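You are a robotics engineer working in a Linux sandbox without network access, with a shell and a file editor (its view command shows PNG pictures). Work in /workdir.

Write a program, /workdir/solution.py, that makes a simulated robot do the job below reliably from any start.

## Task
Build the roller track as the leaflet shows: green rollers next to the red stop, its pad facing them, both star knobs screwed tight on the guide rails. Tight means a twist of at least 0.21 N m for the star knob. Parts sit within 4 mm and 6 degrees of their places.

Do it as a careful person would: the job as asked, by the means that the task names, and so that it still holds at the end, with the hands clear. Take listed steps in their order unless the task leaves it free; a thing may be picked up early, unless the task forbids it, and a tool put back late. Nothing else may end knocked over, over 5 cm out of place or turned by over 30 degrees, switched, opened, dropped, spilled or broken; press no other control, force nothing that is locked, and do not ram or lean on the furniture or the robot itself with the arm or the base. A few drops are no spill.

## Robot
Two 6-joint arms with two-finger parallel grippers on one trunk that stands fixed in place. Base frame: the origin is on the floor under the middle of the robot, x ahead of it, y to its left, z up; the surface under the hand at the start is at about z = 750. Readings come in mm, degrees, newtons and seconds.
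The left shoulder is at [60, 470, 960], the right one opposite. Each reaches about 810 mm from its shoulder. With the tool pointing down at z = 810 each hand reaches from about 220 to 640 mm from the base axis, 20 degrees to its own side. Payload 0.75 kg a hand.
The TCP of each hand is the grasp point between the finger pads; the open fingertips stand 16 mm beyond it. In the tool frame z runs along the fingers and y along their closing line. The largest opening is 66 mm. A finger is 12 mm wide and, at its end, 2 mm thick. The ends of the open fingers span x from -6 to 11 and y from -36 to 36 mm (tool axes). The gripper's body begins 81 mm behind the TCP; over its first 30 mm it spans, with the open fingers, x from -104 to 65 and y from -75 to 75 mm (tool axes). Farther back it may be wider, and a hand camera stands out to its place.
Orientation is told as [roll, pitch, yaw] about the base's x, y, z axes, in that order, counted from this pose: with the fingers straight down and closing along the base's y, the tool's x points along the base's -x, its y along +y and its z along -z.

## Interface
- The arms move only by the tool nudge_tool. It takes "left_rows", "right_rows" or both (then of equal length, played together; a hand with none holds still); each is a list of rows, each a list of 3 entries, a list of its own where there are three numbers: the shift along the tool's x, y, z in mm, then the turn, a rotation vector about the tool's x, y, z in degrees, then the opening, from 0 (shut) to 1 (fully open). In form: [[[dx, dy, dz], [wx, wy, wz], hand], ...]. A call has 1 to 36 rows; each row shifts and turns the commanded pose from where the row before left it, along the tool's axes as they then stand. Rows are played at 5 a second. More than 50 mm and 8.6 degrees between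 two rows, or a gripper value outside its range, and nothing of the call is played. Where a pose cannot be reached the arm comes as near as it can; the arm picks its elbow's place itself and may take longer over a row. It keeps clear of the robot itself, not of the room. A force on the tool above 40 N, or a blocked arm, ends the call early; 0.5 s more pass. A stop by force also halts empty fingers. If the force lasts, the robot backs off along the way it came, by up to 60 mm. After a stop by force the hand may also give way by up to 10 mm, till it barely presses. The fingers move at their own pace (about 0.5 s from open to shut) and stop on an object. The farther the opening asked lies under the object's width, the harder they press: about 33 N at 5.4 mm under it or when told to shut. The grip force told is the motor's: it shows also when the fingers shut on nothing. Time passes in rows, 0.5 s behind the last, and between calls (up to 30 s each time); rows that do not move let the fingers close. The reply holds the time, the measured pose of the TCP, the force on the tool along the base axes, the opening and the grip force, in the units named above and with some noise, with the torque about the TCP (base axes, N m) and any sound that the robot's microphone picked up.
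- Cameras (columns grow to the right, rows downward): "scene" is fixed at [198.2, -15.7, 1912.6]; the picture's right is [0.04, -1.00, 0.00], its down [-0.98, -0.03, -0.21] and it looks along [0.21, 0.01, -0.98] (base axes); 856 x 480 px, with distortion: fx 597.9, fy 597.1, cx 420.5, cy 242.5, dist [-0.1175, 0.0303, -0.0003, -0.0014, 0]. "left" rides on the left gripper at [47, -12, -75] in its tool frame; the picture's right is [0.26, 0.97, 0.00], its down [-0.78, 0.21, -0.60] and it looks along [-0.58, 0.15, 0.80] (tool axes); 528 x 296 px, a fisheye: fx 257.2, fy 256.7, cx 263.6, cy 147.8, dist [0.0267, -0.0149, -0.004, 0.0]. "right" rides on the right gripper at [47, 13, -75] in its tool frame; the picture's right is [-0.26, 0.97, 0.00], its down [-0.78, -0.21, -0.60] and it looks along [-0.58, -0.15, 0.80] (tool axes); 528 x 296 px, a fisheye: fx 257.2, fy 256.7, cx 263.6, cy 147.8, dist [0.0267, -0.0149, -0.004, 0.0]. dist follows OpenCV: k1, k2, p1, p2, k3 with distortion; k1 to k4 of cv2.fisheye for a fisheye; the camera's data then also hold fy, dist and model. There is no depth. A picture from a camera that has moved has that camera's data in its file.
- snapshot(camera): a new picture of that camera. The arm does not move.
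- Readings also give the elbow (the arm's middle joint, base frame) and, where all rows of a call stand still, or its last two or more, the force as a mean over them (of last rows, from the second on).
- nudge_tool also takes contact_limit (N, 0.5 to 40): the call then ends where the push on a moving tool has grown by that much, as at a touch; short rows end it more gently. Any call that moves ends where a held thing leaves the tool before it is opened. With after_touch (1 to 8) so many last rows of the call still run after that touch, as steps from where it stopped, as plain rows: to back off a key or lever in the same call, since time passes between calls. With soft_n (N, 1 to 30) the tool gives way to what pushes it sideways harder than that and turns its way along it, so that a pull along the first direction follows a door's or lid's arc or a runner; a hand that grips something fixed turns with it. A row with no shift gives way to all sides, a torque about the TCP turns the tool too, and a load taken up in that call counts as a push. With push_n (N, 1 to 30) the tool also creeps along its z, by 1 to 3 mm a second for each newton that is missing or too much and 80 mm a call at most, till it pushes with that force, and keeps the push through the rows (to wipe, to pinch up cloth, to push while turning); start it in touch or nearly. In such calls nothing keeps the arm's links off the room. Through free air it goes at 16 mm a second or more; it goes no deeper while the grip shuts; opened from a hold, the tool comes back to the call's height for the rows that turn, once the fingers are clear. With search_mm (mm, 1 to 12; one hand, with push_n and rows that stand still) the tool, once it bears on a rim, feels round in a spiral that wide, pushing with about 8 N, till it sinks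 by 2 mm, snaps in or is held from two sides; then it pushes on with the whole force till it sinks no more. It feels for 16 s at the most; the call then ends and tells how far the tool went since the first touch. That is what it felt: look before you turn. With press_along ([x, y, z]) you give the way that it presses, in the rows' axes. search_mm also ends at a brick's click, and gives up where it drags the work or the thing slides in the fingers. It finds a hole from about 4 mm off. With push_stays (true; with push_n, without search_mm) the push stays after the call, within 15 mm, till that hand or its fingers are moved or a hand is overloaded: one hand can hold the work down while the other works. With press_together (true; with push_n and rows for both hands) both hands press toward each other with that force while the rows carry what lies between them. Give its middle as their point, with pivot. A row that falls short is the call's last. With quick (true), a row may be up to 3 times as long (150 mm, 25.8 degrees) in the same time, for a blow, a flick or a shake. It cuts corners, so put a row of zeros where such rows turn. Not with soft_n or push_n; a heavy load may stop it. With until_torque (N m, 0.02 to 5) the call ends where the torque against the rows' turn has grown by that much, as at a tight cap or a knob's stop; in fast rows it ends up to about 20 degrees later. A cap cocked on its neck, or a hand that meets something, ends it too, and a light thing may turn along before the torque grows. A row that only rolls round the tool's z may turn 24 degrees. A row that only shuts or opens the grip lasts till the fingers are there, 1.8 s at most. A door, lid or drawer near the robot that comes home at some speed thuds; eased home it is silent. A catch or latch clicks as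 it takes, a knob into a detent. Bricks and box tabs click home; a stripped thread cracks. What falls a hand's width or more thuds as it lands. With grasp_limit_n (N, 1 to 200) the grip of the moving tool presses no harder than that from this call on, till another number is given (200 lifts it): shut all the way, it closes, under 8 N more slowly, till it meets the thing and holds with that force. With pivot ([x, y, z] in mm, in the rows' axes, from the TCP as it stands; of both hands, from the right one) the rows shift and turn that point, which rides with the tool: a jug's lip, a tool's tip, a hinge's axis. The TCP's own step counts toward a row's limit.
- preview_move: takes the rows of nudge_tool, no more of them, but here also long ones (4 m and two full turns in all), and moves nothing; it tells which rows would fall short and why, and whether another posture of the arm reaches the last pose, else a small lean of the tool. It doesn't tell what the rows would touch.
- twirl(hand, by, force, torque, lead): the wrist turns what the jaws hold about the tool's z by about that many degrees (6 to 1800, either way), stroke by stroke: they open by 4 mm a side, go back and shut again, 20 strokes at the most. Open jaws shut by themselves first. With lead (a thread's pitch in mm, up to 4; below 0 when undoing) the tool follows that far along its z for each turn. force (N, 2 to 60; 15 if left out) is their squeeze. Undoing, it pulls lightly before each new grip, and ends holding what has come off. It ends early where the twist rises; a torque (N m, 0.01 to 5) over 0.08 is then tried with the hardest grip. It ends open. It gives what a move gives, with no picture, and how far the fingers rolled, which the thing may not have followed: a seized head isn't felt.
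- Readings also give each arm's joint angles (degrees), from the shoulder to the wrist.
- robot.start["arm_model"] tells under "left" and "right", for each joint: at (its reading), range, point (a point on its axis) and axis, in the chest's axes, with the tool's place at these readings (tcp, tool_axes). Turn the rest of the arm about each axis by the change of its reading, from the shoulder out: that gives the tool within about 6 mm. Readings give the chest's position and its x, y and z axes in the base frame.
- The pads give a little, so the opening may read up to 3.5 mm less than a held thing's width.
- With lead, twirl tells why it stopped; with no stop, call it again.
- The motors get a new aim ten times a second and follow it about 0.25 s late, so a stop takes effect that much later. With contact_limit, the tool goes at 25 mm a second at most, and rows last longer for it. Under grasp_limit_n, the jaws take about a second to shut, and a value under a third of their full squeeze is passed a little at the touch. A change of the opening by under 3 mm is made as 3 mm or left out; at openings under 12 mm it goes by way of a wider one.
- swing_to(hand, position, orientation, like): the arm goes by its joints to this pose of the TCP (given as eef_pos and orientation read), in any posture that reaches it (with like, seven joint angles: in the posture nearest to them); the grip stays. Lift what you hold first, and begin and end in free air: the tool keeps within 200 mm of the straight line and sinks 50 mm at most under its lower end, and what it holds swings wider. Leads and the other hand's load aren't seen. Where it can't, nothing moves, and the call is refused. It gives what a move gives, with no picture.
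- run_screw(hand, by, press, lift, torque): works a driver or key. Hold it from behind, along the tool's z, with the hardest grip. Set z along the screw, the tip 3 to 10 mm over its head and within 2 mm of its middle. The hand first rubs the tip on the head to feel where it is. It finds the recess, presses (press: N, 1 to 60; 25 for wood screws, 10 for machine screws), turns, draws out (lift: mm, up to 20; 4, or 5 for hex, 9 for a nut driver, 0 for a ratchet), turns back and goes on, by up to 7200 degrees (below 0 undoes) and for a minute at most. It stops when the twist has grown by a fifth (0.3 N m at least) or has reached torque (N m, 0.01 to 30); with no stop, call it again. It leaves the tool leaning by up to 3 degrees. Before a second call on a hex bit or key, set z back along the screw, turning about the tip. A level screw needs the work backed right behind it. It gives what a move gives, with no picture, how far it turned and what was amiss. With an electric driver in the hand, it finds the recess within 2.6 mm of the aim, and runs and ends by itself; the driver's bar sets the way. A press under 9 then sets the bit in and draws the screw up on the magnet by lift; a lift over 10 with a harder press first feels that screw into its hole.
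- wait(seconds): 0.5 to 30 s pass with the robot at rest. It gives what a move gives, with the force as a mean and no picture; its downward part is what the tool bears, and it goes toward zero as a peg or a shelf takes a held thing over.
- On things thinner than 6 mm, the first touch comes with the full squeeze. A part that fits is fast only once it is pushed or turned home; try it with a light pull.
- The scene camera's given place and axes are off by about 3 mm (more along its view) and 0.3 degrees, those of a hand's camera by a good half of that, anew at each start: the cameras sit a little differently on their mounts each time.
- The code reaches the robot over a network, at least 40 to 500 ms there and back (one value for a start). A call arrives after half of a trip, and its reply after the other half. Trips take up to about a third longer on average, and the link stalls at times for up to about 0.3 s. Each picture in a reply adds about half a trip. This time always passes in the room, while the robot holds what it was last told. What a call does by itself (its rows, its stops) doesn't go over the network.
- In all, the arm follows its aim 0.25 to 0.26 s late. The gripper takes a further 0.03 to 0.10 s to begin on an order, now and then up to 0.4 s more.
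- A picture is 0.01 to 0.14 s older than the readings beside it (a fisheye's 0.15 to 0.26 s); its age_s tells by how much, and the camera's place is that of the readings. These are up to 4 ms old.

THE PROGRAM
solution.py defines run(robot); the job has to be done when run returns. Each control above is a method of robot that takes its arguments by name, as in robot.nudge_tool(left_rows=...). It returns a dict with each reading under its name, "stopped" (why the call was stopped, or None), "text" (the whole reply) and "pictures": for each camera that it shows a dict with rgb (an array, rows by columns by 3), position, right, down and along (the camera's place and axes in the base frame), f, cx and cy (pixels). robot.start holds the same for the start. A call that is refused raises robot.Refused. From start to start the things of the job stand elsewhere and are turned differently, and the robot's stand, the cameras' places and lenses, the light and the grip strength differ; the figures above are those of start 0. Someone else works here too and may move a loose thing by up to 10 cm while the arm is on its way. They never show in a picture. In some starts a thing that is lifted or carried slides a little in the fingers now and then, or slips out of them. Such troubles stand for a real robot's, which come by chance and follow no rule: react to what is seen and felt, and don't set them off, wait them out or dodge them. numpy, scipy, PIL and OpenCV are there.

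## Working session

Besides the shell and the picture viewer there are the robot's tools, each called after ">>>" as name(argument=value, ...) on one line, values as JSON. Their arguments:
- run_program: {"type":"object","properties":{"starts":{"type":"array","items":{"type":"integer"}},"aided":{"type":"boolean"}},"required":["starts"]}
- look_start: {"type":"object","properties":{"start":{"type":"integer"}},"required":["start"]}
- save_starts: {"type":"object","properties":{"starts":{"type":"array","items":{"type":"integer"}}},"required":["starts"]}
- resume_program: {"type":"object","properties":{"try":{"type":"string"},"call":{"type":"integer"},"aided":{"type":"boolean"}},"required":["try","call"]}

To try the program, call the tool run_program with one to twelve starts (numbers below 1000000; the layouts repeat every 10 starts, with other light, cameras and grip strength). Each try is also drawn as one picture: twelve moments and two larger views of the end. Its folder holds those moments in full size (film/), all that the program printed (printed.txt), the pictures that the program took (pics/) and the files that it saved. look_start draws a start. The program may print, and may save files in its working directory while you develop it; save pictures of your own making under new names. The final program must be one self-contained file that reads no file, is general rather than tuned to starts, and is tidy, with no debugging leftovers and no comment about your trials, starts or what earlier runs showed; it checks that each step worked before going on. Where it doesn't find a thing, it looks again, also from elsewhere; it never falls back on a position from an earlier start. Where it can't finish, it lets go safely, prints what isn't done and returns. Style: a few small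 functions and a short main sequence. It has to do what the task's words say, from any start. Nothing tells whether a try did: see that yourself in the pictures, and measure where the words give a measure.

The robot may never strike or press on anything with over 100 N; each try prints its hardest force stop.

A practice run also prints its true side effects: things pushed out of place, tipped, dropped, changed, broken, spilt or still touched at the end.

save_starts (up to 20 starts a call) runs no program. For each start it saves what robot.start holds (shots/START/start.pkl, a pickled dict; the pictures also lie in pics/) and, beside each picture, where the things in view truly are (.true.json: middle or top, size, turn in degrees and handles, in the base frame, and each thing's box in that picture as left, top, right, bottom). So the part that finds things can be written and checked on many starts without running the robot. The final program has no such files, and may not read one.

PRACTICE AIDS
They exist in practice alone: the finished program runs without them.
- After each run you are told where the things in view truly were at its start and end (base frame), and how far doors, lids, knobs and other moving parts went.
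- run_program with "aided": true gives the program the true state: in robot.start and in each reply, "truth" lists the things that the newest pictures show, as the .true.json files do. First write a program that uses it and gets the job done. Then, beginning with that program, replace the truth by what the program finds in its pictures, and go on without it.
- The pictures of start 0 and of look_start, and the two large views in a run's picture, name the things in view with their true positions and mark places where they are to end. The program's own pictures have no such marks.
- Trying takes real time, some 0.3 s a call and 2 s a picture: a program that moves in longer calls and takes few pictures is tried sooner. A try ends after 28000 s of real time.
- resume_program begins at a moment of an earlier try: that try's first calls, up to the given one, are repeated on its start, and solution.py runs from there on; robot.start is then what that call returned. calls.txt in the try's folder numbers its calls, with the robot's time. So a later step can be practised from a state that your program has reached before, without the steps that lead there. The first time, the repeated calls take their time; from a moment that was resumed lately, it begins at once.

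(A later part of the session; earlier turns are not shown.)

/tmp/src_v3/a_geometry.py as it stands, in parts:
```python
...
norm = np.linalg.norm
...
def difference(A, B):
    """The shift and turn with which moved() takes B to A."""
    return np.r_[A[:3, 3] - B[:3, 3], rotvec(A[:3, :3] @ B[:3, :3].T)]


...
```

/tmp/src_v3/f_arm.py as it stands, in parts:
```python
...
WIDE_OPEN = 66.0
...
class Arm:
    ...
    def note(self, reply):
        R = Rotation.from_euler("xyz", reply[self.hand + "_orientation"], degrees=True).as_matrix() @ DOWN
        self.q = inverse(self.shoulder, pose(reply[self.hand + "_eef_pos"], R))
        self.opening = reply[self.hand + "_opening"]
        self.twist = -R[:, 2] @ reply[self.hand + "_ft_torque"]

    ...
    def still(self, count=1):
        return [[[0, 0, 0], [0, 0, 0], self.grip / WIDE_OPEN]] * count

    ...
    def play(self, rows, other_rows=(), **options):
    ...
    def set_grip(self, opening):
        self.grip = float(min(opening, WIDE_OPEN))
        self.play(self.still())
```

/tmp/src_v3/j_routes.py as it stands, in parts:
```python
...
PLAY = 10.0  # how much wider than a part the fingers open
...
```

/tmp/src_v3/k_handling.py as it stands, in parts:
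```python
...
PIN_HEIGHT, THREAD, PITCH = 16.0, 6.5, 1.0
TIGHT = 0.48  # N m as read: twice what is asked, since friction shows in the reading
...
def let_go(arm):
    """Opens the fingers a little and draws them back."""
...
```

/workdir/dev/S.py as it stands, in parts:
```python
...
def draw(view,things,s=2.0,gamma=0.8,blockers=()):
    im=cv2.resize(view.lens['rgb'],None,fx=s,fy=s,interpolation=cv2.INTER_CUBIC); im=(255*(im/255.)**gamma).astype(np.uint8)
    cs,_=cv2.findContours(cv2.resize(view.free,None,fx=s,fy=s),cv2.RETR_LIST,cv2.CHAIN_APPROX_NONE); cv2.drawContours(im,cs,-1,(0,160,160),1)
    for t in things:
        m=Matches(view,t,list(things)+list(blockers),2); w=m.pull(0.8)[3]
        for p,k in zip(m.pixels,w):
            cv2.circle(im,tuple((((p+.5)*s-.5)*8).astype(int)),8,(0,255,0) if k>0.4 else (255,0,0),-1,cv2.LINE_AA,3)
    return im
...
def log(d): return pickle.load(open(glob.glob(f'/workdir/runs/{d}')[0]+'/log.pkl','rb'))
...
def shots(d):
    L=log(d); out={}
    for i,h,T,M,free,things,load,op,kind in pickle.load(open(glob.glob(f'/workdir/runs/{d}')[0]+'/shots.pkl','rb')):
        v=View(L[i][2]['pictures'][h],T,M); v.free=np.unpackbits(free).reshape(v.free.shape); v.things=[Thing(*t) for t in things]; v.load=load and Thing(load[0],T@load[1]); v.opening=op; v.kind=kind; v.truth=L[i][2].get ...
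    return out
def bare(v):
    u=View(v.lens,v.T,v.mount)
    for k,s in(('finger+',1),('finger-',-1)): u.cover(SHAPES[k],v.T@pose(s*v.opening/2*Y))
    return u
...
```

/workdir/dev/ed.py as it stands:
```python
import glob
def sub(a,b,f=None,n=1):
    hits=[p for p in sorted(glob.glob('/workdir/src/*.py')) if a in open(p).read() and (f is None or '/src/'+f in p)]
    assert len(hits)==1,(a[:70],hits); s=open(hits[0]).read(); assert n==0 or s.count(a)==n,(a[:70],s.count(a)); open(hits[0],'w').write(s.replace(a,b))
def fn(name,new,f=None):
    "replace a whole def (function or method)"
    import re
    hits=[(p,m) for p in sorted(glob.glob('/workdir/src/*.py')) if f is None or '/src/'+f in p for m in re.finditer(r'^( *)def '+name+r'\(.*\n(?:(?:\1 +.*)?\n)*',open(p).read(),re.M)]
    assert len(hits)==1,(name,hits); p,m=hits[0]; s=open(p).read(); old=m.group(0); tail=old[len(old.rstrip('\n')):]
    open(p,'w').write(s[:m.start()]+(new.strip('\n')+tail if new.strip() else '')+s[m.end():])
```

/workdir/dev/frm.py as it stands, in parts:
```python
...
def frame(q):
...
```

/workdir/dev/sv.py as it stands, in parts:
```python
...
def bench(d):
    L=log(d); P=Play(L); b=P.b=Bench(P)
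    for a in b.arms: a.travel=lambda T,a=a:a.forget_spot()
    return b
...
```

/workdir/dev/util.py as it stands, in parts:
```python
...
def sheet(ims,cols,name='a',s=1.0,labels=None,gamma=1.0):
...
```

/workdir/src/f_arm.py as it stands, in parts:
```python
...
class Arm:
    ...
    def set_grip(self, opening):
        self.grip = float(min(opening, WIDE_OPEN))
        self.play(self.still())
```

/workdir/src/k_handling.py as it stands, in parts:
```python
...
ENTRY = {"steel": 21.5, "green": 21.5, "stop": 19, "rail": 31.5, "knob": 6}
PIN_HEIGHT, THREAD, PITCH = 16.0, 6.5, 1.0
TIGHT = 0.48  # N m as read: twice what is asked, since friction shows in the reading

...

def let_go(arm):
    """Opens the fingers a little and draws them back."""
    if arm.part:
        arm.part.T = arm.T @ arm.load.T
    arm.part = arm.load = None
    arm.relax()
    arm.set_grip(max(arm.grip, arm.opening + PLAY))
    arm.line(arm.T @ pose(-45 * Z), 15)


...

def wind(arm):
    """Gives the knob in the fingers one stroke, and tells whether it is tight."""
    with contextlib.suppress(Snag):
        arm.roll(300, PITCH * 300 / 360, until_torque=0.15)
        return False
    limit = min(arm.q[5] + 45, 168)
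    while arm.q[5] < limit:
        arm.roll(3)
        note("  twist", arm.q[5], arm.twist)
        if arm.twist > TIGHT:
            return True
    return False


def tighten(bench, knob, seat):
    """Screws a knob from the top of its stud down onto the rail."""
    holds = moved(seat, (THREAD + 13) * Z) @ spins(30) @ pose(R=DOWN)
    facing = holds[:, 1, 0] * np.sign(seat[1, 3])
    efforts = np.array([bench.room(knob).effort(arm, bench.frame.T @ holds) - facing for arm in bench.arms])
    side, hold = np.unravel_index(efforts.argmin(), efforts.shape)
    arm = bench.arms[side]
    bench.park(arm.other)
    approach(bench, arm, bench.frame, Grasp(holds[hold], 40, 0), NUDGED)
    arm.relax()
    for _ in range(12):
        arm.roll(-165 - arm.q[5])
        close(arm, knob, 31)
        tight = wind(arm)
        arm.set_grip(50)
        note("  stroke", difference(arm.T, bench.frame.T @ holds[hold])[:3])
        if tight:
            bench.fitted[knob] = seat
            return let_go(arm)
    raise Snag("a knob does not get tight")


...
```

View /workdir/runs/017_start32/film.png

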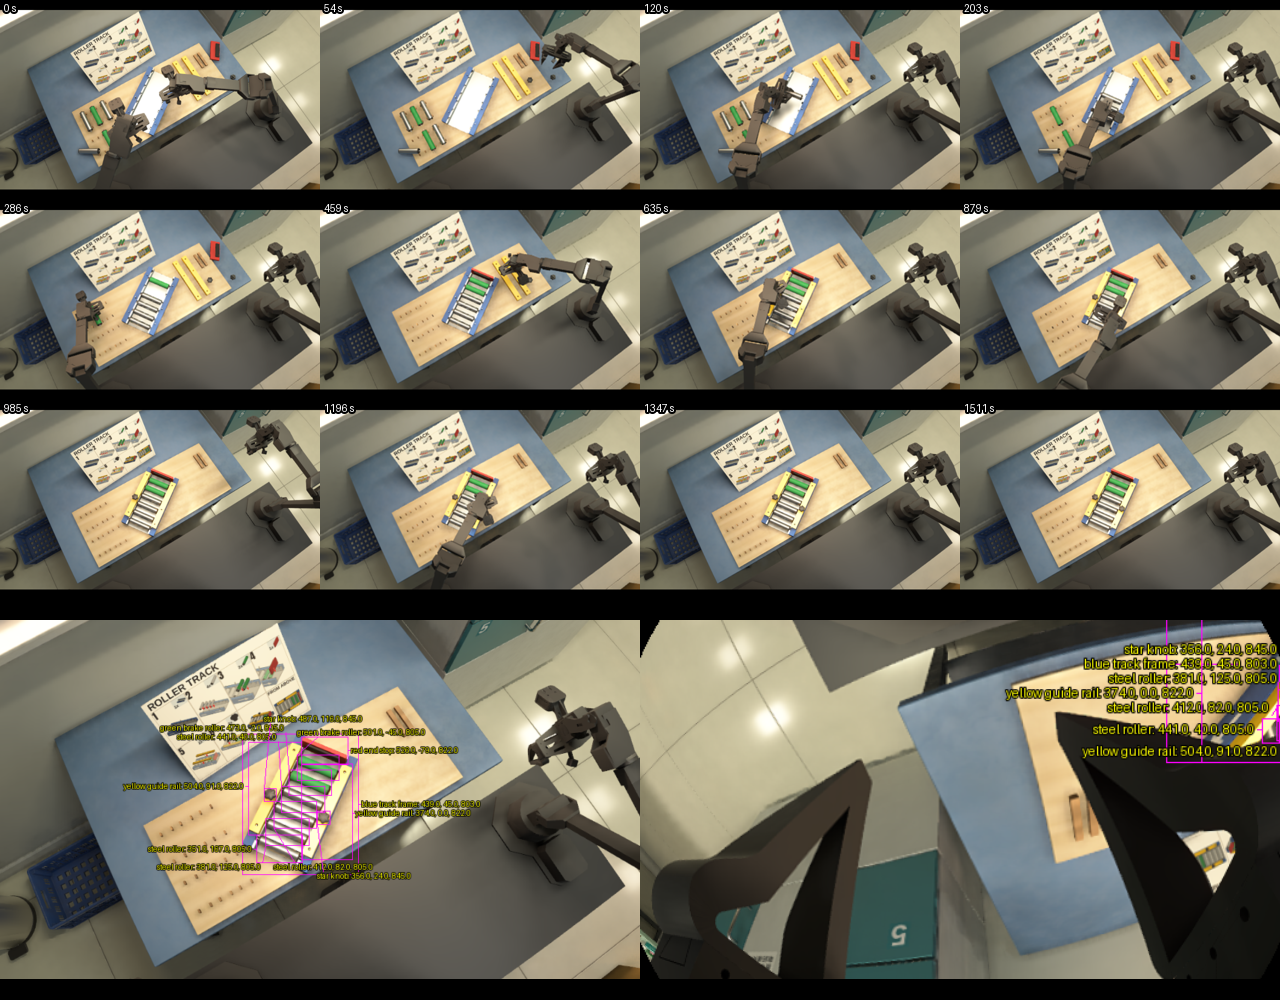

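```bash
cd /workdir/dev; cat >> S.py <<'E'
def trace(d,a,b,name='knob',zmin=800):
    L=log(d) if isinstance(d,str) else d
    for i in range(a,b+1):
        n,k,r=L[i]
        if 'clock' not in r: print(i,n,k); continue
        h='left' if 'left_rows' in k else 'right'; rows=k[h+'_rows']; P=np.array(r[h+'_eef_pos'])
        ts=[t for t in r.get('truth',[]) if name in t['name'] and t['centre'][2]>zmin]; t=min(ts,key=lambda t:norm(t['centre']-P)) if ts else None; f=[(*map(int,t['centre'][:2]),int(t['yaw'])) for t in r.get('truth',[]) if 'frame' in t['name']]
        print(i,h[0],len(rows),P,'F',np.round(r[h+'_force']).astype(int),'j6',r[h+'_joint angles'][6],'Tz',r[h+'_ft_torque'][2],'op',r[h+'_opening'],int(r[h+'_grip_force']),t and (*map(int,t['centre']),int(t['yaw']),t.get('tilt')),*f,*[l[:110] for l in r['text'].split('\n') if not l.startswith(('left_','right_','chest','clock'))])
E
./py <<'E'
L=log('017_start32'); trace(L,393,405); trace(L,428,447); trace(L,467,477); trace(L,501,508)
trace('017_start34',471,490)
E
```

```text
393 l 20 [491.1 112.8 862.3] F [-1  2 -2] j6 164.4 Tz 0.03 op 49.9 0 (490, 113, 845, 168, 0) (442, 42, -55) left joints allow a turn about the tool's z of: [340.0, -10.0]
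394 l 1 [490.3 111.4 862.5] F [-16  13   0] j6 164.3 Tz 0.03 op 31.7 29 (490, 113, 845, 169, 0) (442, 42, -55) left joints allow a turn about the tool's z of: [340.0, -10.0]
395 l 20 [490.1 111.7 862.2] F [ 1 -1  2] j6 5.1 Tz -0.33 op 31.7 30 (490, 113, 845, 15, 0) (442, 42, -55) left joints allow a turn about the tool's z of: [180.0, -160.0] stopped in row 11 (left hand): the torque grew by the amount asked; the commanded pose is now the measured one
396 l 4 [490.2 111.7 862.2] F [ 4 -3  2] j6 5.2 Tz 0.16 op 31.7 30 (490, 113, 845, 15, 0) (442, 42, -55) left joints allow a turn about the tool's z of: [180.0, -170.0]
397 l 4 [490.2 111.7 862.2] F [ 0 -1  1] j6 3.7 Tz 0.43 op 31.7 29 (490, 113, 845, 14, 0) (442, 42, -55) left joints allow a turn about the tool's z of: [170.0, -170.0]
398 l 4 [490.2 111.7 862.2] F [ 0 -2  0] j6 1.0 Tz 0.43 op 31.7 29 (490, 113, 845, 11, 0) (442, 42, -55) left joints allow a turn about the tool's z of: [170.0, -170.0]
399 l 4 [490.2 111.7 862.2] F [-1 -2  0] j6 -2.0 Tz 0.42 op 31.7 29 (490, 113, 845, 10, 0) (442, 42, -55) left joints allow a turn about the tool's z of: [170.0, -180.0]
400 l 4 [490.1 111.8 862.1] F [ 0 -1  1] j6 -4.9 Tz 0.44 op 31.7 29 (490, 113, 845, 10, 0) (442, 42, -55) left joints allow a turn about the tool's z of: [160.0, -180.0]
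401 l 4 [490.1 111.8 862.1] F [ 0 -2  0] j6 -7.8 Tz 0.46 op 31.7 29 (490, 113, 845, 9, 0) (442, 42, -55) left joints allow a turn about the tool's z of: [160.0, -180.0]
402 l 4 [490.3 111.5 862.2] F [ 1 -1  0] j6 -10.9 Tz 0.48 op 31.7 29 (490, 113, 845, 8, 0) (442, 42, -55) left joints allow a turn about the tool's z of: [160.0, -180.0]
403 l 4 [490.6 111.2 862.1] F [ 9 -9  2] j6 -13.6 Tz 0.49 op 31.5 29 (490, 113, 845, 8, 0) (442, 42, -55) left joints allow a turn about the tool's z of: [150.0, -190.0]
404 l 1 [490.4 111.  862.1] F [ 4 -3  1] j6 -13.7 Tz -0.02 op 50.6 0 (490, 113, 845, 8, 0) (442, 42, -55) left hand out of reach, approached as far as the arm can: row 1 (row 1: the arm can't take that pose from this left joints allow a turn about the tool's z of: [160.0, -180.0]
405 l 3 [490.4 111.  862. ] F [ 3 -2  1] j6 -13.7 Tz -0.02 op 50.6 0 (490, 113, 845, 8, 0) (442, 42, -55) left joints allow a turn about the tool's z of: [160.0, -180.0]
428 l 18 [491.5 110.7 868. ] F [0 0 2] j6 164.9 Tz -0.01 op 50.6 0 (490, 113, 845, 8, 0) (442, 42, -55) left joints allow a turn about the tool's z of: [340.0, -10.0]
429 l 1 [491.3 110.1 868. ] F [ 1 -1  2] j6 164.9 Tz -0.05 op 31.5 30 (490, 113, 845, 8, 0) (442, 42, -55) left joints allow a turn about the tool's z of: [340.0, -10.0]
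430 l 20 [491.6 108.2 868.2] F [ 4 -3  0] j6 155.7 Tz -0.39 op 30.8 28 (490, 113, 845, 6, 0) (442, 42, -55) left joints allow a turn about the tool's z of: [330.0, -10.0] stopped in row 3 (left hand): the torque grew by the amount asked; the commanded pose is now the measured one
431 l 4 [491.6 108.3 868.1] F [ 13 -11   3] j6 156.0 Tz 0.03 op 30.8 28 (490, 113, 845, 6, 0) (442, 42, -55) left joints allow a turn about the tool's z of: [330.0, -20.0]
432 l 4 [491.4 108.5 868.2] F [-12  10  -5] j6 154.7 Tz 0.27 op 30.8 28 (490, 113, 845, 6, 0) (442, 42, -55) left joints allow a turn about the tool's z of: [320.0, -20.0]
433 l 4 [491.4 108.6 868.2] F [-1 -2  1] j6 152.1 Tz 0.35 op 30.8 28 (490, 113, 845, 5, 0) (442, 42, -55) left joints allow a turn about the tool's z of: [320.0, -20.0]
434 l 4 [491.5 108.3 868.1] F [ 13 -12   4] j6 149.6 Tz 0.41 op 30.8 27 (490, 113, 845, 5, 0) (442, 42, -55) left joints allow a turn about the tool's z of: [320.0, -20.0]
435 l 4 [491.5 108.  868.1] F [ 13 -12   4] j6 146.8 Tz 0.45 op 30.8 28 (490, 113, 845, 5, 0) (442, 42, -55) left joints allow a turn about the tool's z of: [310.0, -30.0]
436 l 4 [491.3 107.7 868.1] F [ 14 -12   4] j6 143.3 Tz 0.38 op 30.8 28 (490, 113, 845, 4, 0) (442, 42, -55) left joints allow a turn about the tool's z of: [310.0, -30.0]
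437 l 4 [490.8 106.6 868.3] F [-11   8  -6] j6 139.1 Tz 0.19 op 30.4 26 (490, 113, 845, 4, 0) (442, 42, -55) left joints allow a turn about the tool's z of: [310.0, -30.0]
438 l 4 [490.7 106.  868.3] F [-9  5 -5] j6 136.2 Tz 0.22 op 29.9 25 (490, 113, 845, 4, 0) (442, 42, -55) left joints allow a turn about the tool's z of: [310.0, -40.0]
439 l 4 [490.1 105.1 868.3] F [-5  1 -4] j6 133.3 Tz 0.25 op 29.5 24 (490, 113, 845, 4, 0) (442, 42, -55) left joints allow a turn about the tool's z of: [300.0, -40.0]
440 l 4 [489.8 104.4 868.3] F [-9  7 -5] j6 130.5 Tz 0.28 op 29.3 29 (490, 113, 845, 4, 0) (442, 42, -55) left joints allow a turn about the tool's z of: [300.0, -40.0]
441 l 4 [489.5 103.9 868.3] F [-8  4 -4] j6 128.1 Tz 0.34 op 29.0 28 (490, 113, 845, 3, 0) (442, 42, -55) left joints allow a turn about the tool's z of: [300.0, -50.0]
442 l 4 [488.4 102.7 868.4] F [ 2 -4 -1] j6 122.8 Tz -0.01 op 27.7 24 (490, 113, 845, 3, 0) (442, 42, -55) left joints allow a turn about the tool's z of: [290.0, -50.0]
443 l 4 [487.7 101.8 868.7] F [ 2 -3  0] j6 119.8 Tz -0.03 op 26.6 28 (490, 113, 845, 3, 0) (442, 42, -55) left joints allow a turn about the tool's z of: [290.0, -50.0]
444 l 4 [487.  101.2 868.3] F [-3  0 -1] j6 117.3 Tz 0.09 op 26.0 26 (490, 113, 845, 3, 0) (442, 42, -55) left joints allow a turn about the tool's z of: [290.0, -50.0]
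445 l 4 [486.3 101.  868.4] F [-11   7  -4] j6 114.7 Tz 0.13 op 25.3 24 (490, 113, 845, 3, 0) (442, 42, -55) left joints allow a turn about the tool's z of: [280.0, -60.0]
446 l 4 [480.9  94.3 869.2] F [ 2 -3  0] j6 110.6 Tz -0.03 op 0.0 22 (490, 113, 845, 3, 0) (442, 42, -55) left joints allow a turn about the tool's z of: [280.0, -60.0] stopped in row 4 (left hand): the held thing left the tool; the commanded pose is now the measured one
447 l 3 [481.   94.3 869.2] F [ 2 -2  1] j6 110.6 Tz -0.01 op 0.0 22 (490, 113, 845, 3, 0) (442, 42, -55) left joints allow a turn about the tool's z of: [280.0, -60.0]
467 l 18 [491.5 109.2 867.4] F [ 12 -10   2] j6 164.8 Tz -0.01 op 49.9 0 (490, 113, 845, 3, 0) (442, 42, -55) left joints allow a turn about the tool's z of: [340.0, -10.0]
468 l 1 [491.6 109.4 867.4] F [ 0  0 -1] j6 164.7 Tz -0.01 op 31.5 29 (490, 113, 845, 3, 0) (442, 42, -55) left joints allow a turn about the tool's z of: [340.0, -10.0]
469 l 20 [492.3 103.6 867.9] F [-5  3 -1] j6 160.4 Tz -0.11 op 26.0 24 (488, 115, 845, 8, 0) (440, 44, -55) left joints allow a turn about the tool's z of: [330.0, -10.0] stopped in row 2 (left hand): the torque grew by the amount asked; the commanded pose is now the measured one
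470 l 4 [492.5 103.5 867.8] F [ 9 -9  1] j6 159.7 Tz 0.13 op 25.1 28 (488, 115, 845, 8, 0) (440, 44, -55) left joints allow a turn about the tool's z of: [330.0, -10.0]
471 l 4 [492.4 102.9 867.8] F [ 10 -11   1] j6 156.6 Tz 0.15 op 24.2 27 (488, 115, 845, 8, 0) (440, 44, -55) left joints allow a turn about the tool's z of: [330.0, -20.0]
472 l 4 [492.  102.  867.9] F [ 14 -13   0] j6 153.9 Tz 0.14 op 23.5 24 (488, 115, 845, 8, 0) (440, 44, -55) left joints allow a turn about the tool's z of: [320.0, -20.0]
473 l 4 [491.8 101.5 868. ] F [-9  6 -3] j6 151.0 Tz 0.19 op 22.7 28 (488, 115, 845, 8, 0) (440, 44, -55) left joints allow a turn about the tool's z of: [320.0, -20.0]
474 l 4 [490.4  99.4 868. ] F [ 19 -19   2] j6 146.2 Tz -0.1 op 18.7 26 (488, 115, 845, 8, 0) (440, 44, -55) left joints allow a turn about the tool's z of: [320.0, -20.0]
475 l 4 [489.8  98.6 868.5] F [-2  0  0] j6 144.0 Tz -0.01 op 17.2 21 (488, 115, 845, 8, 0) (440, 44, -55) left joints allow a turn about the tool's z of: [310.0, -30.0]
476 l 4 [488.3  95.5 870.4] F [-2  1  0] j6 140.8 Tz -0.01 op 0.0 23 (487, 116, 845, 8, 0) (439, 45, -55) left joints allow a turn about the tool's z of: [310.0, -30.0] stopped in row 4 (left hand): the held thing left the tool; the commanded pose is now the measured one
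477 l 3 [488.3  95.5 870.4] F [-2  1  0] j6 140.8 Tz -0.02 op 0.0 23 (487, 116, 845, 8, 0) (439, 45, -55) left joints allow a turn about the tool's z of: [310.0, -30.0]
501 l 18 [487.5 113.2 863.5] F [-9  7 -3] j6 164.8 Tz 0.0 op 50.6 0 (487, 116, 845, 8, 0) (439, 45, -55) left joints allow a turn about the tool's z of: [340.0, -10.0]
502 l 1 [487.7 113.4 863.5] F [10 -7  2] j6 164.8 Tz -0.01 op 31.5 29 (487, 116, 845, 8, 0) (439, 45, -55) left joints allow a turn about the tool's z of: [340.0, -10.0]
503 l 20 [487.7 113.1 863.8] F [-2  3  0] j6 159.1 Tz -0.37 op 31.0 29 (487, 116, 845, 11, 0) (439, 45, -55) left joints allow a turn about the tool's z of: [330.0, -10.0] stopped in row 2 (left hand): the torque grew by the amount asked; the commanded pose is now the measured one
504 l 4 [487.7 113.1 863.8] F [-2  1 -1] j6 159.3 Tz 0.05 op 30.8 29 (487, 116, 845, 11, 0) (439, 45, -55) left joints allow a turn about the tool's z of: [330.0, -10.0]
505 l 4 [487.7 113.1 863.7] F [ 1 -1  0] j6 158.7 Tz 0.45 op 30.8 30 (487, 116, 845, 10, 0) (439, 45, -55) left joints allow a turn about the tool's z of: [330.0, -20.0]
506 l 4 [487.7 113.  863.7] F [ 1 -2  0] j6 156.1 Tz 0.49 op 30.8 30 (487, 116, 845, 9, 0) (439, 45, -55) left joints allow a turn about the tool's z of: [320.0, -20.0]
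507 l 1 [487.8 113.1 863.7] F [0 0 1] j6 153.4 Tz 0.01 op 49.9 0 (487, 116, 845, 9, 0) (439, 45, -55) left joints allow a turn about the tool's z of: [320.0, -20.0]
508 l 2 [487.8 113.  863.9] F [-1  1 -4] j6 155.8 Tz -0.04 op 49.9 0 (487, 116, 845, 9, 0) (439, 45, -55) left joints allow a turn about the tool's z of: [330.0, -20.0]
471 r 20 [ 496.7 -142.2  863.9] F [-11  -7  -3] j6 -164.7 Tz -0.04 op 50.2 0 (496, -145, 845, -113, 0) (416, -175, -90) right joints allow a turn about the tool's z of: [340.0, -10.0]
472 r 1 [ 496.7 -141.7  863.9] F [10  7  3] j6 -164.7 Tz 0.0 op 32.0 20 (496, -145, 845, -113, 0) (416, -175, -90) right joints allow a turn about the tool's z of: [340.0, -10.0]
473 r 20 [ 496.6 -141.8  863.7] F [3 3 1] j6 -81.5 Tz -0.25 op 32.0 21 (496, -145, 845, 164, 0) (416, -175, -90) right joints allow a turn about the tool's z of: [250.0, -90.0] stopped in row 6 (right hand): the torque grew by the amount asked; the commanded pose is now the measured one
474 r 4 [ 496.6 -141.8  863.7] F [0 0 0] j6 -81.5 Tz 0.11 op 32.0 21 (496, -145, 845, 164, 0) (416, -175, -90) right joints allow a turn about the tool's z of: [250.0, -90.0]
475 r 4 [ 496.6 -141.8  863.7] F [-2 -2  0] j6 -79.4 Tz 0.33 op 32.0 21 (496, -145, 845, 162, 0) (417, -175, -90) right joints allow a turn about the tool's z of: [250.0, -90.0]
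476 r 4 [ 496.6 -141.7  863.7] F [-3 -4  0] j6 -76.4 Tz 0.43 op 32.0 20 (496, -145, 845, 159, 0) (417, -175, -90) right joints allow a turn about the tool's z of: [250.0, -100.0]
477 r 4 [ 496.5 -141.6  863.8] F [-3 -3  1] j6 -73.8 Tz 0.35 op 32.0 21 (496, -145, 845, 157, 0) (417, -175, -90) right joints allow a turn about the tool's z of: [240.0, -100.0]
478 r 4 [ 496.1 -140.8  863.9] F [8 7 1] j6 -70.4 Tz 0.28 op 31.7 21 (496, -145, 845, 156, 0) (416, -175, -90) right joints allow a turn about the tool's z of: [240.0, -100.0]
479 r 4 [ 496.1 -140.6  863.9] F [8 5 1] j6 -67.6 Tz 0.32 op 31.7 21 (496, -145, 845, 156, 0) (416, -175, -90) right joints allow a turn about the tool's z of: [240.0, -110.0]
480 r 4 [ 496.1 -140.5  863.9] F [8 6 1] j6 -64.7 Tz 0.35 op 31.7 21 (496, -145, 845, 155, 0) (416, -175, -90) right joints allow a turn about the tool's z of: [230.0, -110.0]
481 r 4 [ 496.2 -140.3  863.8] F [10  7  2] j6 -61.7 Tz 0.38 op 31.7 21 (496, -145, 845, 155, 0) (416, -175, -90) right joints allow a turn about the tool's z of: [230.0, -110.0]
482 r 4 [ 496.3 -140.3  863.5] F [8 7 2] j6 -58.9 Tz 0.37 op 31.7 21 (496, -145, 845, 155, 0) (416, -175, -90) right joints allow a turn about the tool's z of: [230.0, -110.0]
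483 r 4 [ 496.3 -140.5  863.6] F [9 7 0] j6 -55.2 Tz 0.28 op 31.7 21 (496, -145, 845, 154, 0) (416, -175, -90) right joints allow a turn about the tool's z of: [220.0, -120.0]
484 r 4 [ 496.4 -140.9  863.6] F [11  8  2] j6 -52.0 Tz 0.27 op 31.4 21 (496, -145, 845, 154, 0) (416, -175, -90) right joints allow a turn about the tool's z of: [220.0, -120.0]
485 r 4 [ 496.4 -141.   863.6] F [9 7 2] j6 -48.8 Tz 0.21 op 31.4 21 (496, -145, 845, 154, 0) (416, -175, -90) right joints allow a turn about the tool's z of: [220.0, -120.0]
486 r 4 [ 496.4 -141.   863.7] F [ 0 -1 -1] j6 -46.4 Tz 0.33 op 31.0 20 (496, -145, 845, 154, 0) (416, -175, -90) right joints allow a turn about the tool's z of: [220.0, -130.0]
487 r 4 [ 496.5 -141.2  863.6] F [8 6 1] j6 -44.0 Tz 0.45 op 31.0 21 (496, -145, 845, 153, 0) (416, -175, -90) right joints allow a turn about the tool's z of: [210.0, -130.0]
488 r 4 [ 496.5 -141.3  863.7] F [-4 -3  0] j6 -41.3 Tz 0.5 op 31.0 20 (496, -145, 845, 152, 0) (416, -175, -90) right joints allow a turn about the tool's z of: [210.0, -130.0]
489 r 1 [ 496.2 -140.9  863.7] F [-1 -1  0] j6 -38.7 Tz 0.03 op 50.2 0 (496, -145, 845, 151, 0) (416, -175, -90) right joints allow a turn about the tool's z of: [210.0, -130.0]
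490 r 2 [ 496.3 -140.9  863.8] F [ 5  3 -3] j6 -40.4 Tz -0.07 op 50.2 0 (496, -145, 845, 151, 0) (416, -175, -90) right joints allow a turn about the tool's z of: [210.0, -130.0]
```

```bash
cd /workdir/dev; sed -i "s/('left_','right_','chest','clock')/('left_','right_','chest','clock','left joints','right joints')/" S.py; ./py <<'E'
L=log('017_start32'); print(L[404][1]); print(L[404][2]['text']); print(L[403][2]['left_joint angles'],L[403][2]['clock'],L[402][2]['clock'])
trace(L,641,648); print([l for l in L[646][2]['text'].split('\n') if 'reach' in l],L[646][2]['left_joint angles'])
L=log('017_start39'); trace(L,473,487); print([l for l in L[485][2]['text'].split('\n') if 'reach' in l],L[485][2]['right_joint angles'])
L=log('015*'); print(set(k for n,_,r in L for k in r))
E
for s in 30 33 34 37 39; do grep -E "stroke" ../runs/017_start$s/notes.txt | sed 's/.*stroke//' | tr '\n' ' '; echo; done
```

```text
{'left_rows': [[[0, 0, 0], [0, 0, 0], 0.7575757575757576]]}
clock: 729.9
left_eef_pos: [490.4, 111.0, 862.1]
left_orientation: [0.4, -0.8, -53.6]
left_force: [3.7, -3.3, 1.3]
left_mean force: [3.52, -3.43, 1.38]
left_ft_torque: [0.32, 0.18, -0.02]
left_opening: 50.6
left_grip_force: 0.2
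left_joint angles: [39.9, 48.0, 0.0, 52.6, -0.2, 78.7, -13.7]
left_elbow: [262.1, 302.0, 1117.1]
left hand out of reach, approached as far as the arm can: row 1 (row 1: the arm can't take that pose from this posture; short by 0.0 mm and 3.0 degrees)
right_eef_pos: [182.7, -469.7, 1067.9]
right_orientation: [1.3, -0.5, 0.1]
right_force: [-0.1, 0.3, 0.7]
right_mean force: [0.1, -0.2, -0.09]
right_ft_torque: [0.0, -0.01, -0.03]
right_opening: 66.0
right_grip_force: 0.0
right_joint angles: [-2.1, -45.8, 0.0, 125.1, 1.4, 100.3, -2.0]
right_elbow: [-114.1, -464.0, 1212.1]
left joints allow a turn about the tool's z of: [160.0, -180.0]
chest position: [-0.2, 0.1, 959.9]
chest axes: [[1.0, 0.0, 0.0], [0.0, 1.0, 0.0], [0.0, 0.0, 1.0]]
[39.9, 48.0, 0.0, 52.6, -0.3, 78.7, -13.6] 728.0 726.6
641 l 20 [356.3  22.2 864.1] F [  8 -11   2] j6 164.8 Tz 0.04 op 49.9 0 (356, 24, 845, 95, 0) (439, 45, -55)
642 l 1 [356.   22.1 864.1] F [ 2 -4  0] j6 165.0 Tz 0.04 op 31.0 30 (356, 24, 845, 96, 0) (439, 45, -55)
643 l 20 [354.5  22.5 864. ] F [-5  8 -1] j6 61.6 Tz -0.36 op 31.0 30 (356, 24, 845, -11, 0) (439, 45, -55) stopped in row 7 (left hand): the torque grew by the amount asked; the commanded pose is now the measured one
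644 l 4 [354.5  22.4 864. ] F [ 3 -5  2] j6 61.8 Tz 0.12 op 30.8 29 (356, 24, 845, -11, 0) (439, 45, -55)
645 l 4 [354.6  22.5 864. ] F [ 3 -5  2] j6 61.1 Tz 0.51 op 30.8 30 (356, 24, 845, -11, 0) (439, 45, -55)
646 l 1 [354.2  23.  864.1] F [-8 12 -2] j6 61.0 Tz -0.03 op 49.9 0 (356, 24, 845, -11, 0) (439, 45, -55) left hand out of reach, approached as far as the arm can: row 1 (row 1: the arm can't take that pose from this
647 l 3 [354.2  22.9 864.3] F [-6  9  0] j6 61.0 Tz 0.02 op 49.9 0 (356, 24, 845, -11, 0) (439, 45, -55)
648 l 2 [354.3  22.7 864.4] F [ 0 -1 -3] j6 61.0 Tz 0.03 op 49.9 0 (356, 24, 845, -11, 0) (439, 45, -55)
["left hand out of reach, approached as far as the arm can: row 1 (row 1: the arm can't take that pose from this posture; short by 0.0 mm and 3.0 degrees)"] [56.5, 42.1, 0.0, 63.1, 0.6, 74.8, 61.0]
473 r 20 [ 421.3 -104.   862.7] F [4 4 0] j6 -164.4 Tz -0.01 op 50.5 0 (420, -103, 845, 115, 0) (346, -60, 81)
474 r 1 [ 421.4 -104.1  862.7] F [6 6 0] j6 -164.4 Tz -0.04 op 32.1 25 (420, -103, 845, 115, 0) (346, -60, 81)
475 r 20 [ 420.9 -104.7  862.9] F [-2 -2  1] j6 -72.2 Tz -0.3 op 32.1 25 (420, -103, 845, 28, 0) (345, -60, 81) stopped in row 7 (right hand): the torque grew by the amount asked; the commanded pose is now the measured one
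476 r 4 [ 420.9 -104.6  862.8] F [-4 -5  0] j6 -72.3 Tz 0.13 op 32.1 26 (420, -103, 845, 28, 0) (345, -60, 81)
477 r 4 [ 420.9 -104.6  862.9] F [-5 -6  1] j6 -71.0 Tz 0.44 op 32.1 26 (420, -103, 845, 27, 0) (345, -60, 81)
478 r 4 [ 420.7 -104.3  862.9] F [-4 -6 -1] j6 -68.3 Tz 0.43 op 32.1 25 (420, -103, 845, 25, 0) (345, -60, 81)
479 r 4 [ 420.8 -104.1  862.8] F [-1 -1  1] j6 -64.7 Tz 0.33 op 31.9 25 (419, -103, 845, 25, 0) (345, -60, 81)
480 r 4 [ 420.6 -103.8  862.8] F [-1 -2  0] j6 -61.9 Tz 0.33 op 31.6 25 (419, -103, 845, 25, 0) (345, -60, 81)
481 r 4 [ 420.6 -104.3  862.8] F [-7 -7  0] j6 -57.7 Tz 0.1 op 31.3 24 (419, -103, 845, 24, 0) (345, -60, 81)
482 r 4 [ 420.9 -104.7  862.8] F [1 1 2] j6 -55.8 Tz 0.31 op 31.1 23 (419, -103, 845, 24, 0) (345, -60, 81)
483 r 4 [ 420.9 -104.7  862.8] F [3 4 2] j6 -53.0 Tz 0.37 op 31.1 23 (419, -103, 845, 24, 0) (345, -60, 81)
484 r 4 [ 420.8 -104.5  862.8] F [-3 -3  0] j6 -50.5 Tz 0.49 op 31.1 23 (419, -103, 845, 22, 0) (345, -60, 81)
485 r 1 [ 420.6 -104.7  862.8] F [-4 -4  0] j6 -50.4 Tz 0.01 op 50.0 0 (419, -103, 845, 22, 0) (345, -60, 81) right hand out of reach, approached as far as the arm can: row 1 (row 1: the arm can't take that pose from thi
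486 l 3 [ 180.3  504.5 1064.1] F [0 0 0] j6 -0.6 Tz -0.01 op 55.9 0 (419, -103, 845, 22, 0) (345, -60, 81)
487 l 2 [ 180.3  504.5 1064.1] F [ 0 -1  0] j6 -0.6 Tz 0.01 op 55.9 0 (419, -103, 845, 22, 0) (345, -60, 81)
["right hand out of reach, approached as far as the arm can: row 1 (row 1: the arm can't take that pose from this posture; short by 0.0 mm and 3.0 degrees)"] [45.9, 38.1, 0.0, 70.7, -1.4, 72.0, -50.4]
{'stopped', 'right_orientation', 'left_opening', 'right_force', 'right_eef_pos', 'left_grip_force', 'right_grip_force', 'stopped in row 8 (right hand)', 'left_orientation', 'chest position', 'right_elbow', 'left_eef_pos', 'right_opening', 'right_ft_torque', 'left_force', 'right_mean force', 'text', 'chest axes', 'left_ft_torque', "right joints allow a turn about the tool's z of", 'right_joint angles', 'truth', 'pictures', 'clock', 'left_joint angles', 'left_elbow', 'arm_model', 'right hand out of reach, approached as far as the arm can', 'left_mean force'}
 [ 0. 0. -2.4]  [-0.3 -0.8 -2.7]  [-0. -1.6 -3. ]  [-0.2 -1.3 -2.6]  [-0.3 -1.5 -3.5]  [-0.4 -1.4 -3. ]  [-0.3 -1.3 -2.8]  [-1.1 2.5 -2.1]  [ 0.8 -0.3 -0.2]  [ 0.4 -0.7 0.3]  [ 0.4 -0.1 0.4]  [ 0.2 0.1 -0.1]  [0.3 0. 0.1]  [ 0.5 -0.1 -0.3]  [0.4 0.1 0.4]  [0.4 0.3 0.7] 
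 [ 0.6 1.2 -0.7]  [ 1.5 1.5 -0.7]  [1.2 1.3 2. ]  [ 0.6 0.9 -0.3]  [ 0.5 0.1 -0.4]  [1.5 1.4 1.4]  [1. 0.6 1.6]  [-1. -0.5 1.6]  [ 0.4 -1.8 -1. ]  [ 0.1 -1.2 -1. ]  [ 0. -1.1 -0.9]  [ 0. -1.2 -0.9]  [-0.5 -1.6 -0.9]  [-0.2 -1. -0.7]  [ 0.1 -1.3 -0.8]  [-1.2 0. 0.2] 
 [-0.7 0.1 -1.6]  [-0.9 0.2 -1.4]  [-1.9 -0. -1.6]  [-1.7 -0.3 -1.6]  [-1.2 0.5 -0.8]  [-2. -0.5 -0.4]  [-1.3 -0.2 -0.6]  [-0.3 -0.5 -0.3]  [-0.5 0.3 -0.2]  [-0.8 0. -0.3]  [-1. -0.6 -0.4]  [-0.4 -0.4 -0.8]  [-0.4 -0.5 -0.8]  [-0.5 -0.8 -1.1]  [-0.9 0.5 -1.1]  [ 0.3 2.3 -0.7] 
 [ 0.6 -0.8 -0.3]  [ 0.6 -0.2 -0.6]  [ 1. -0.6 -0.6]  [ 1. -0.6 -0.9]  [ 0.9 0.2 -1.2]  [ 0.6 -0.2 -0.3]  [ 0.5 -0.3 -0.7]  [ 0.2 1.2 -0.6]  [ 0.1 -1.1 -0.4]  [ 0.5 -1.5 -0.7]  [-0.2 -2.3 -0.5]  [ 0.3 -1.4 -0.7]  [ 0.4 -2. -1.2]  [ 0.5 -2.5 -1. ]  [ 0.5 -2.1 -0.7]  [-0.3 1.4 -0.1] 
 [-0.6 -0.7 -0.5]  [-0.6 -0.4 -0.8]  [-0.3 -1. -0.1]  [-0.4 -0.7 -0.5]  [-0.3 -0.8 -0.9]  [-0.4 -0.8 -1.1]  [-0.4 -1. -1. ]  [ 1.5 0.6 -0.8]  [-0.3 0.2 -1.2]  [-0.1 -1.6 -1.5]  [ 0. -0.3 -1.9]  [-0.7 -1. -2.8]  [-0.4 -2.3 -3. ]  [-0.3 -1.6 -2.9]  [-0.6 -2. -3. ]  [-1.3 0.1 -2.8] 
```

```bash
cd /workdir/dev; python3 - <<'E'
from ed import *
fn('roll','''
    def roll(self, by, pace=20, **options):
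        """Turns the hand about its own axis, at pace degrees a row."""
        count = int(abs(by) / pace) + 1
        self.aim = self.aim + (0, 0, 0, 0, 0, by)
        self.play([[[0, 0, 0], [0, 0, float(by) / count], self.grip / WIDE_OPEN]] * count + self.still(3), **options)
''')
sub('''        self.play(self.still())
''','''        with contextlib.suppress(Snag):
            self.play(self.still())
''')
sub('PIN_HEIGHT, THREAD, PITCH = 16.0, 6.5, 1.0','PIN_HEIGHT, THREAD = 16.0, 6.5')
sub('TIGHT = 0.48  # N m as read: twice what is asked, since friction shows in the reading','TIGHT = 0.36  # N m as read: well over the 0.21 asked, since the reading is rough')
fn('wind','''
def wind(arm):
    """Gives the knob in the fingers one stroke, going on in small steps if it resists; tells whether it is tight."""
    with contextlib.suppress(Snag):
        arm.roll(300, 12, until_torque=0.15)
        return False
    for step in (7, 3, 3, 3, 3, 3, 3, 3, 3):
        arm.roll(step)
        note("  twist", arm.q[5], arm.twist)
        if arm.twist > TIGHT:
            return True
    return False
''')
sub('(THREAD + 13) * Z','8.5 * Z')
sub('''        tight = wind(arm)
        arm.set_grip(50)
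        note("  stroke", difference(arm.T, bench.frame.T @ holds[hold])[:3])
        if tight:
            bench.fitted[knob] = seat
            return let_go(arm)
''','''        note("  stroke", difference(arm.T, bench.frame.T @ holds[hold])[:3])
        if wind(arm):
            bench.fitted[knob] = seat
            return let_go(arm, 2 * PLAY)
        arm.set_grip(50)
''')
sub('def let_go(arm):','def let_go(arm, play=PLAY):')
sub('arm.opening + PLAY))','arm.opening + play))')
E
cat > nt <<'E'
#!/bin/bash
# nt run from to
awk -v a=$2 -v b=$3 '$1>=a && $1<=b' /workdir/runs/$1/notes.txt | sed 's/-0\. /0 /g; s/\. / /g; s/  */ /g' | cut -c1-${4:-150}
E
chmod +x nt; ./nt 017_start37 98 140; ./nt 017_start37 186 200
```

```text
98 MARK 2
100 load [-2.1 0 7.2 -0.2 -0.6 0.7] 0.78 136
100 look frame [ 1.6 -1.9 0.1 0 0 0.3] 0.80 636 arm [0 0.1 -0.1]
103 load [ 0.7 0 -0.4 -0.1 -0.1 0.1] 0.82 136
103 look frame [ 0 0.1 0 0 0 -0.1] 0.74 487 arm [0 -0.1 0 ]
108 hover [ 0.5 0.6 2.2 0.2 0 0.2]
109 down [ 1.2 -0.5 1.1 -0.4 -0.2 -0.2]
114 look steel [ 0.6 -3.6 1.3 0 0 -1.7] 0.34 68 arm [0 0.1 0 ]
114 placed [0 0 0 0 0 0.]
114 SNAG the part is not plainly in its place
124 again board [-0.9 -1.7 0 0 0 0.1] 0.86
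124 again frame [-0.8 0.1 0 0 0 -0.1] 0.75
124 confirm steel [-0.2 3.2 1.3 0 -2.7 1.1] 0.64 61
124 confirm steel [ 1.6 1.4 1.9 0.1 -1.9 1.1] 0.66 83
124 confirm steel [ 1.7 1.1 1.3 -0.1 -0.7 1.1] 0.59 118
124 MARK 2
124 choose steel 2.32 1
124 leg right steel 30 [424 -24 806.] [424 -27 805.]
126 look steel [-1.8 -1.3 0.3 0.1 0.6 -2 ] 0.44 70 arm [0.3 0 0 ]
126 SNAG steel
136 again board [-0.3 -1.6 0 0 0 0 ] 0.86
136 again frame [-0.3 0 0 0 0 0 ] 0.75
136 confirm steel [ 0.8 0.7 -0.1 0.1 0.2 0.4] 0.70 87
136 confirm steel [ 2.2 -1.6 0.7 0 -0.8 -1.3] 0.55 80
136 cand steel [541 0 776.] 0.12 35
136 cand steel [670 -68 764.] 0.25 35
136 cand steel [ 532 -181 773.] 0.29 55
136 cand steel [ 615 -667 764.] 0.38 18
136 cand steel [ 551 -236 773.] 0.17 78
136 cand steel [592 163 774.] 0.24 73
136 cand steel [671 40 768.] 0.17 61
136 cand steel [531 -67 778.] 0.17 31
136 cand steel [545 112 777.] 0.22 27
136 cand steel [550 130 778.] 0.20 36
136 MARK 2
136 choose steel 2.38 1
136 leg right steel 30 [423 -28 808.] [424 -27 805.]
138 look steel [-1.4 0.3 0.3 0 -0.1 2 ] 0.44 68 arm [ 0.1 -0.1 0 ]
138 SNAG steel
186 look steel [ 0.5 0.3 0.2 0 -0.5 0.8] 0.67 68 arm [-0.1 0 -0.2]
188 look steel [-2.5 0.4 -0.7 0 1.4 0.2] 0.39 36 arm [ 0.1 0 0 ]
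188 SNAG steel
```

```bash
cd /workdir/dev; cat sh.py; for s in 30:100 30:477 31:276 34:134 55:76 36:104 32:523 32:538; do echo == $s; c=${s#*:}; ./nt 017_start${s%:*} $((c-2)) $c; done; echo; echo SUPPORTS; cat ../runs/017*/notes.txt | grep -E " look " | sed 's/\[[^]]*\]//g' | awk '{k=$3; n[k]++; b=int($4*10); h[k,b]++} END {for(k in n){printf "%s %d:",k,n[k]; for(b=0;b<=10;b++) printf " %d",h[k,b]; print ""}}'; cat ../runs/017*/notes.txt | grep -E " load " | sed 's/\[[^]]*\]//g' | awk '{b=int($3*10); h[b]++} END {for(b=0;b<=10;b++) printf " %d",h[b]; print ""}'
```

```text
from S import *
S=shots(sys.argv[1]); ids=[int(a) for a in sys.argv[2:]]; s=1.0 if len(ids)>4 else 1.45
sheet([draw(bare(S[i]),S[i].things+([S[i].load] if S[i].load else []),s) for i in ids],3 if len(ids)>4 else min(2,len(ids)),labels=ids)
== 30:100
100 look steel [0 0 2.6 0 0.7 1 ] 0.45 66 arm [-0.1 0 -0.5]
100 placed [0 0 0 0 0 0.]
100 SNAG the part is not plainly in its place
== 30:477
477 look knob [-0.3 1.4 -1.5 0.3 -0.1 2.8] 0.30 137 arm [ 0.1 -0.1 -0.1]
477 placed [0 0 0 0 0 0.]
477 SNAG the part is not plainly in its place
== 31:276
276 look stop [ 1.9 -2.7 -2.4 -0.6 -7 -0.8] 0.33 265 arm [-0.1 0.1 0.1]
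276 placed [0 0 0 0 0 0.]
276 SNAG the part is not plainly in its place
== 34:134
134 look steel [ 1.2 -0.5 0.5 0 -0.3 1.6] 0.43 64 arm [-0.1 0 0.1]
134 placed [0 0 0 0 0 0.]
134 SNAG the part is not plainly in its place
== 55:76
76 look steel [ 0.5 -0.9 2.7 0.1 0.7 -0.2] 0.44 68 arm [-0.1 0.1 0 ]
76 placed [0 0 0 0 0 0.]
76 SNAG the part is not plainly in its place
== 36:104
102 look steel [0.5 0.9 1.5 0 0.1 0.3] 0.82 61 arm [-0.1 -0.1 -0.4]
104 look steel [ 0.1 0 0 0 0 0 ] 0.00 43 arm [0 0 0.1]
104 SNAG steel
== 32:523
521 leg left knob 30 [400 0 990.] [358 21 851.]
523 look knob [-0.6 2.3 -1.2 -3.3 -0.2 -2.7] 0.36 69 arm [-0.1 -0.1 0.2]
523 SNAG knob
== 32:538
536 leg left knob 30 [400 0 990.] [358 21 851.]
538 look knob [-1.2 2.7 -0.8 -2.5 -0.1 -2.5] 0.38 69 arm [ 0 -0.1 0.1]
538 SNAG knob

SUPPORTS
board 17: 0 0 0 0 0 0 2 3 1 11 0
rail 65: 0 0 0 0 0 0 0 2 9 54 0
frame 446: 0 0 0 1 3 19 94 242 87 0 0
steel 150: 1 0 0 3 13 26 20 19 63 5 0
knob 83: 0 0 1 3 1 7 7 13 12 39 0
stop 56: 0 0 0 1 0 0 2 7 15 30 1
green 73: 0 0 0 0 0 0 0 27 25 21 0
 0 1 5 1 9 14 45 57 102 86 0
```

```bash
cd /workdir/dev; cat > sh.py <<'E'
from S import *
# sh.py run:call ...
C={}; V=[]
for a in sys.argv[1:]:
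    d,i=a.split(':'); d=d.replace('_','_start'); C.setdefault(d,None); C[d]=C[d] or shots(d); V.append(C[d][int(i)])
s=1.0 if len(V)>4 else 1.45
sheet([draw(bare(v),v.things+([v.load] if v.load else []),s) for v in V],3 if len(V)>4 else min(2,len(V)),labels=sys.argv[1:])
E
python3 sh.py 017_37:114 017_37:126 017_37:188 017_36:104
```

```text
(no output)
```

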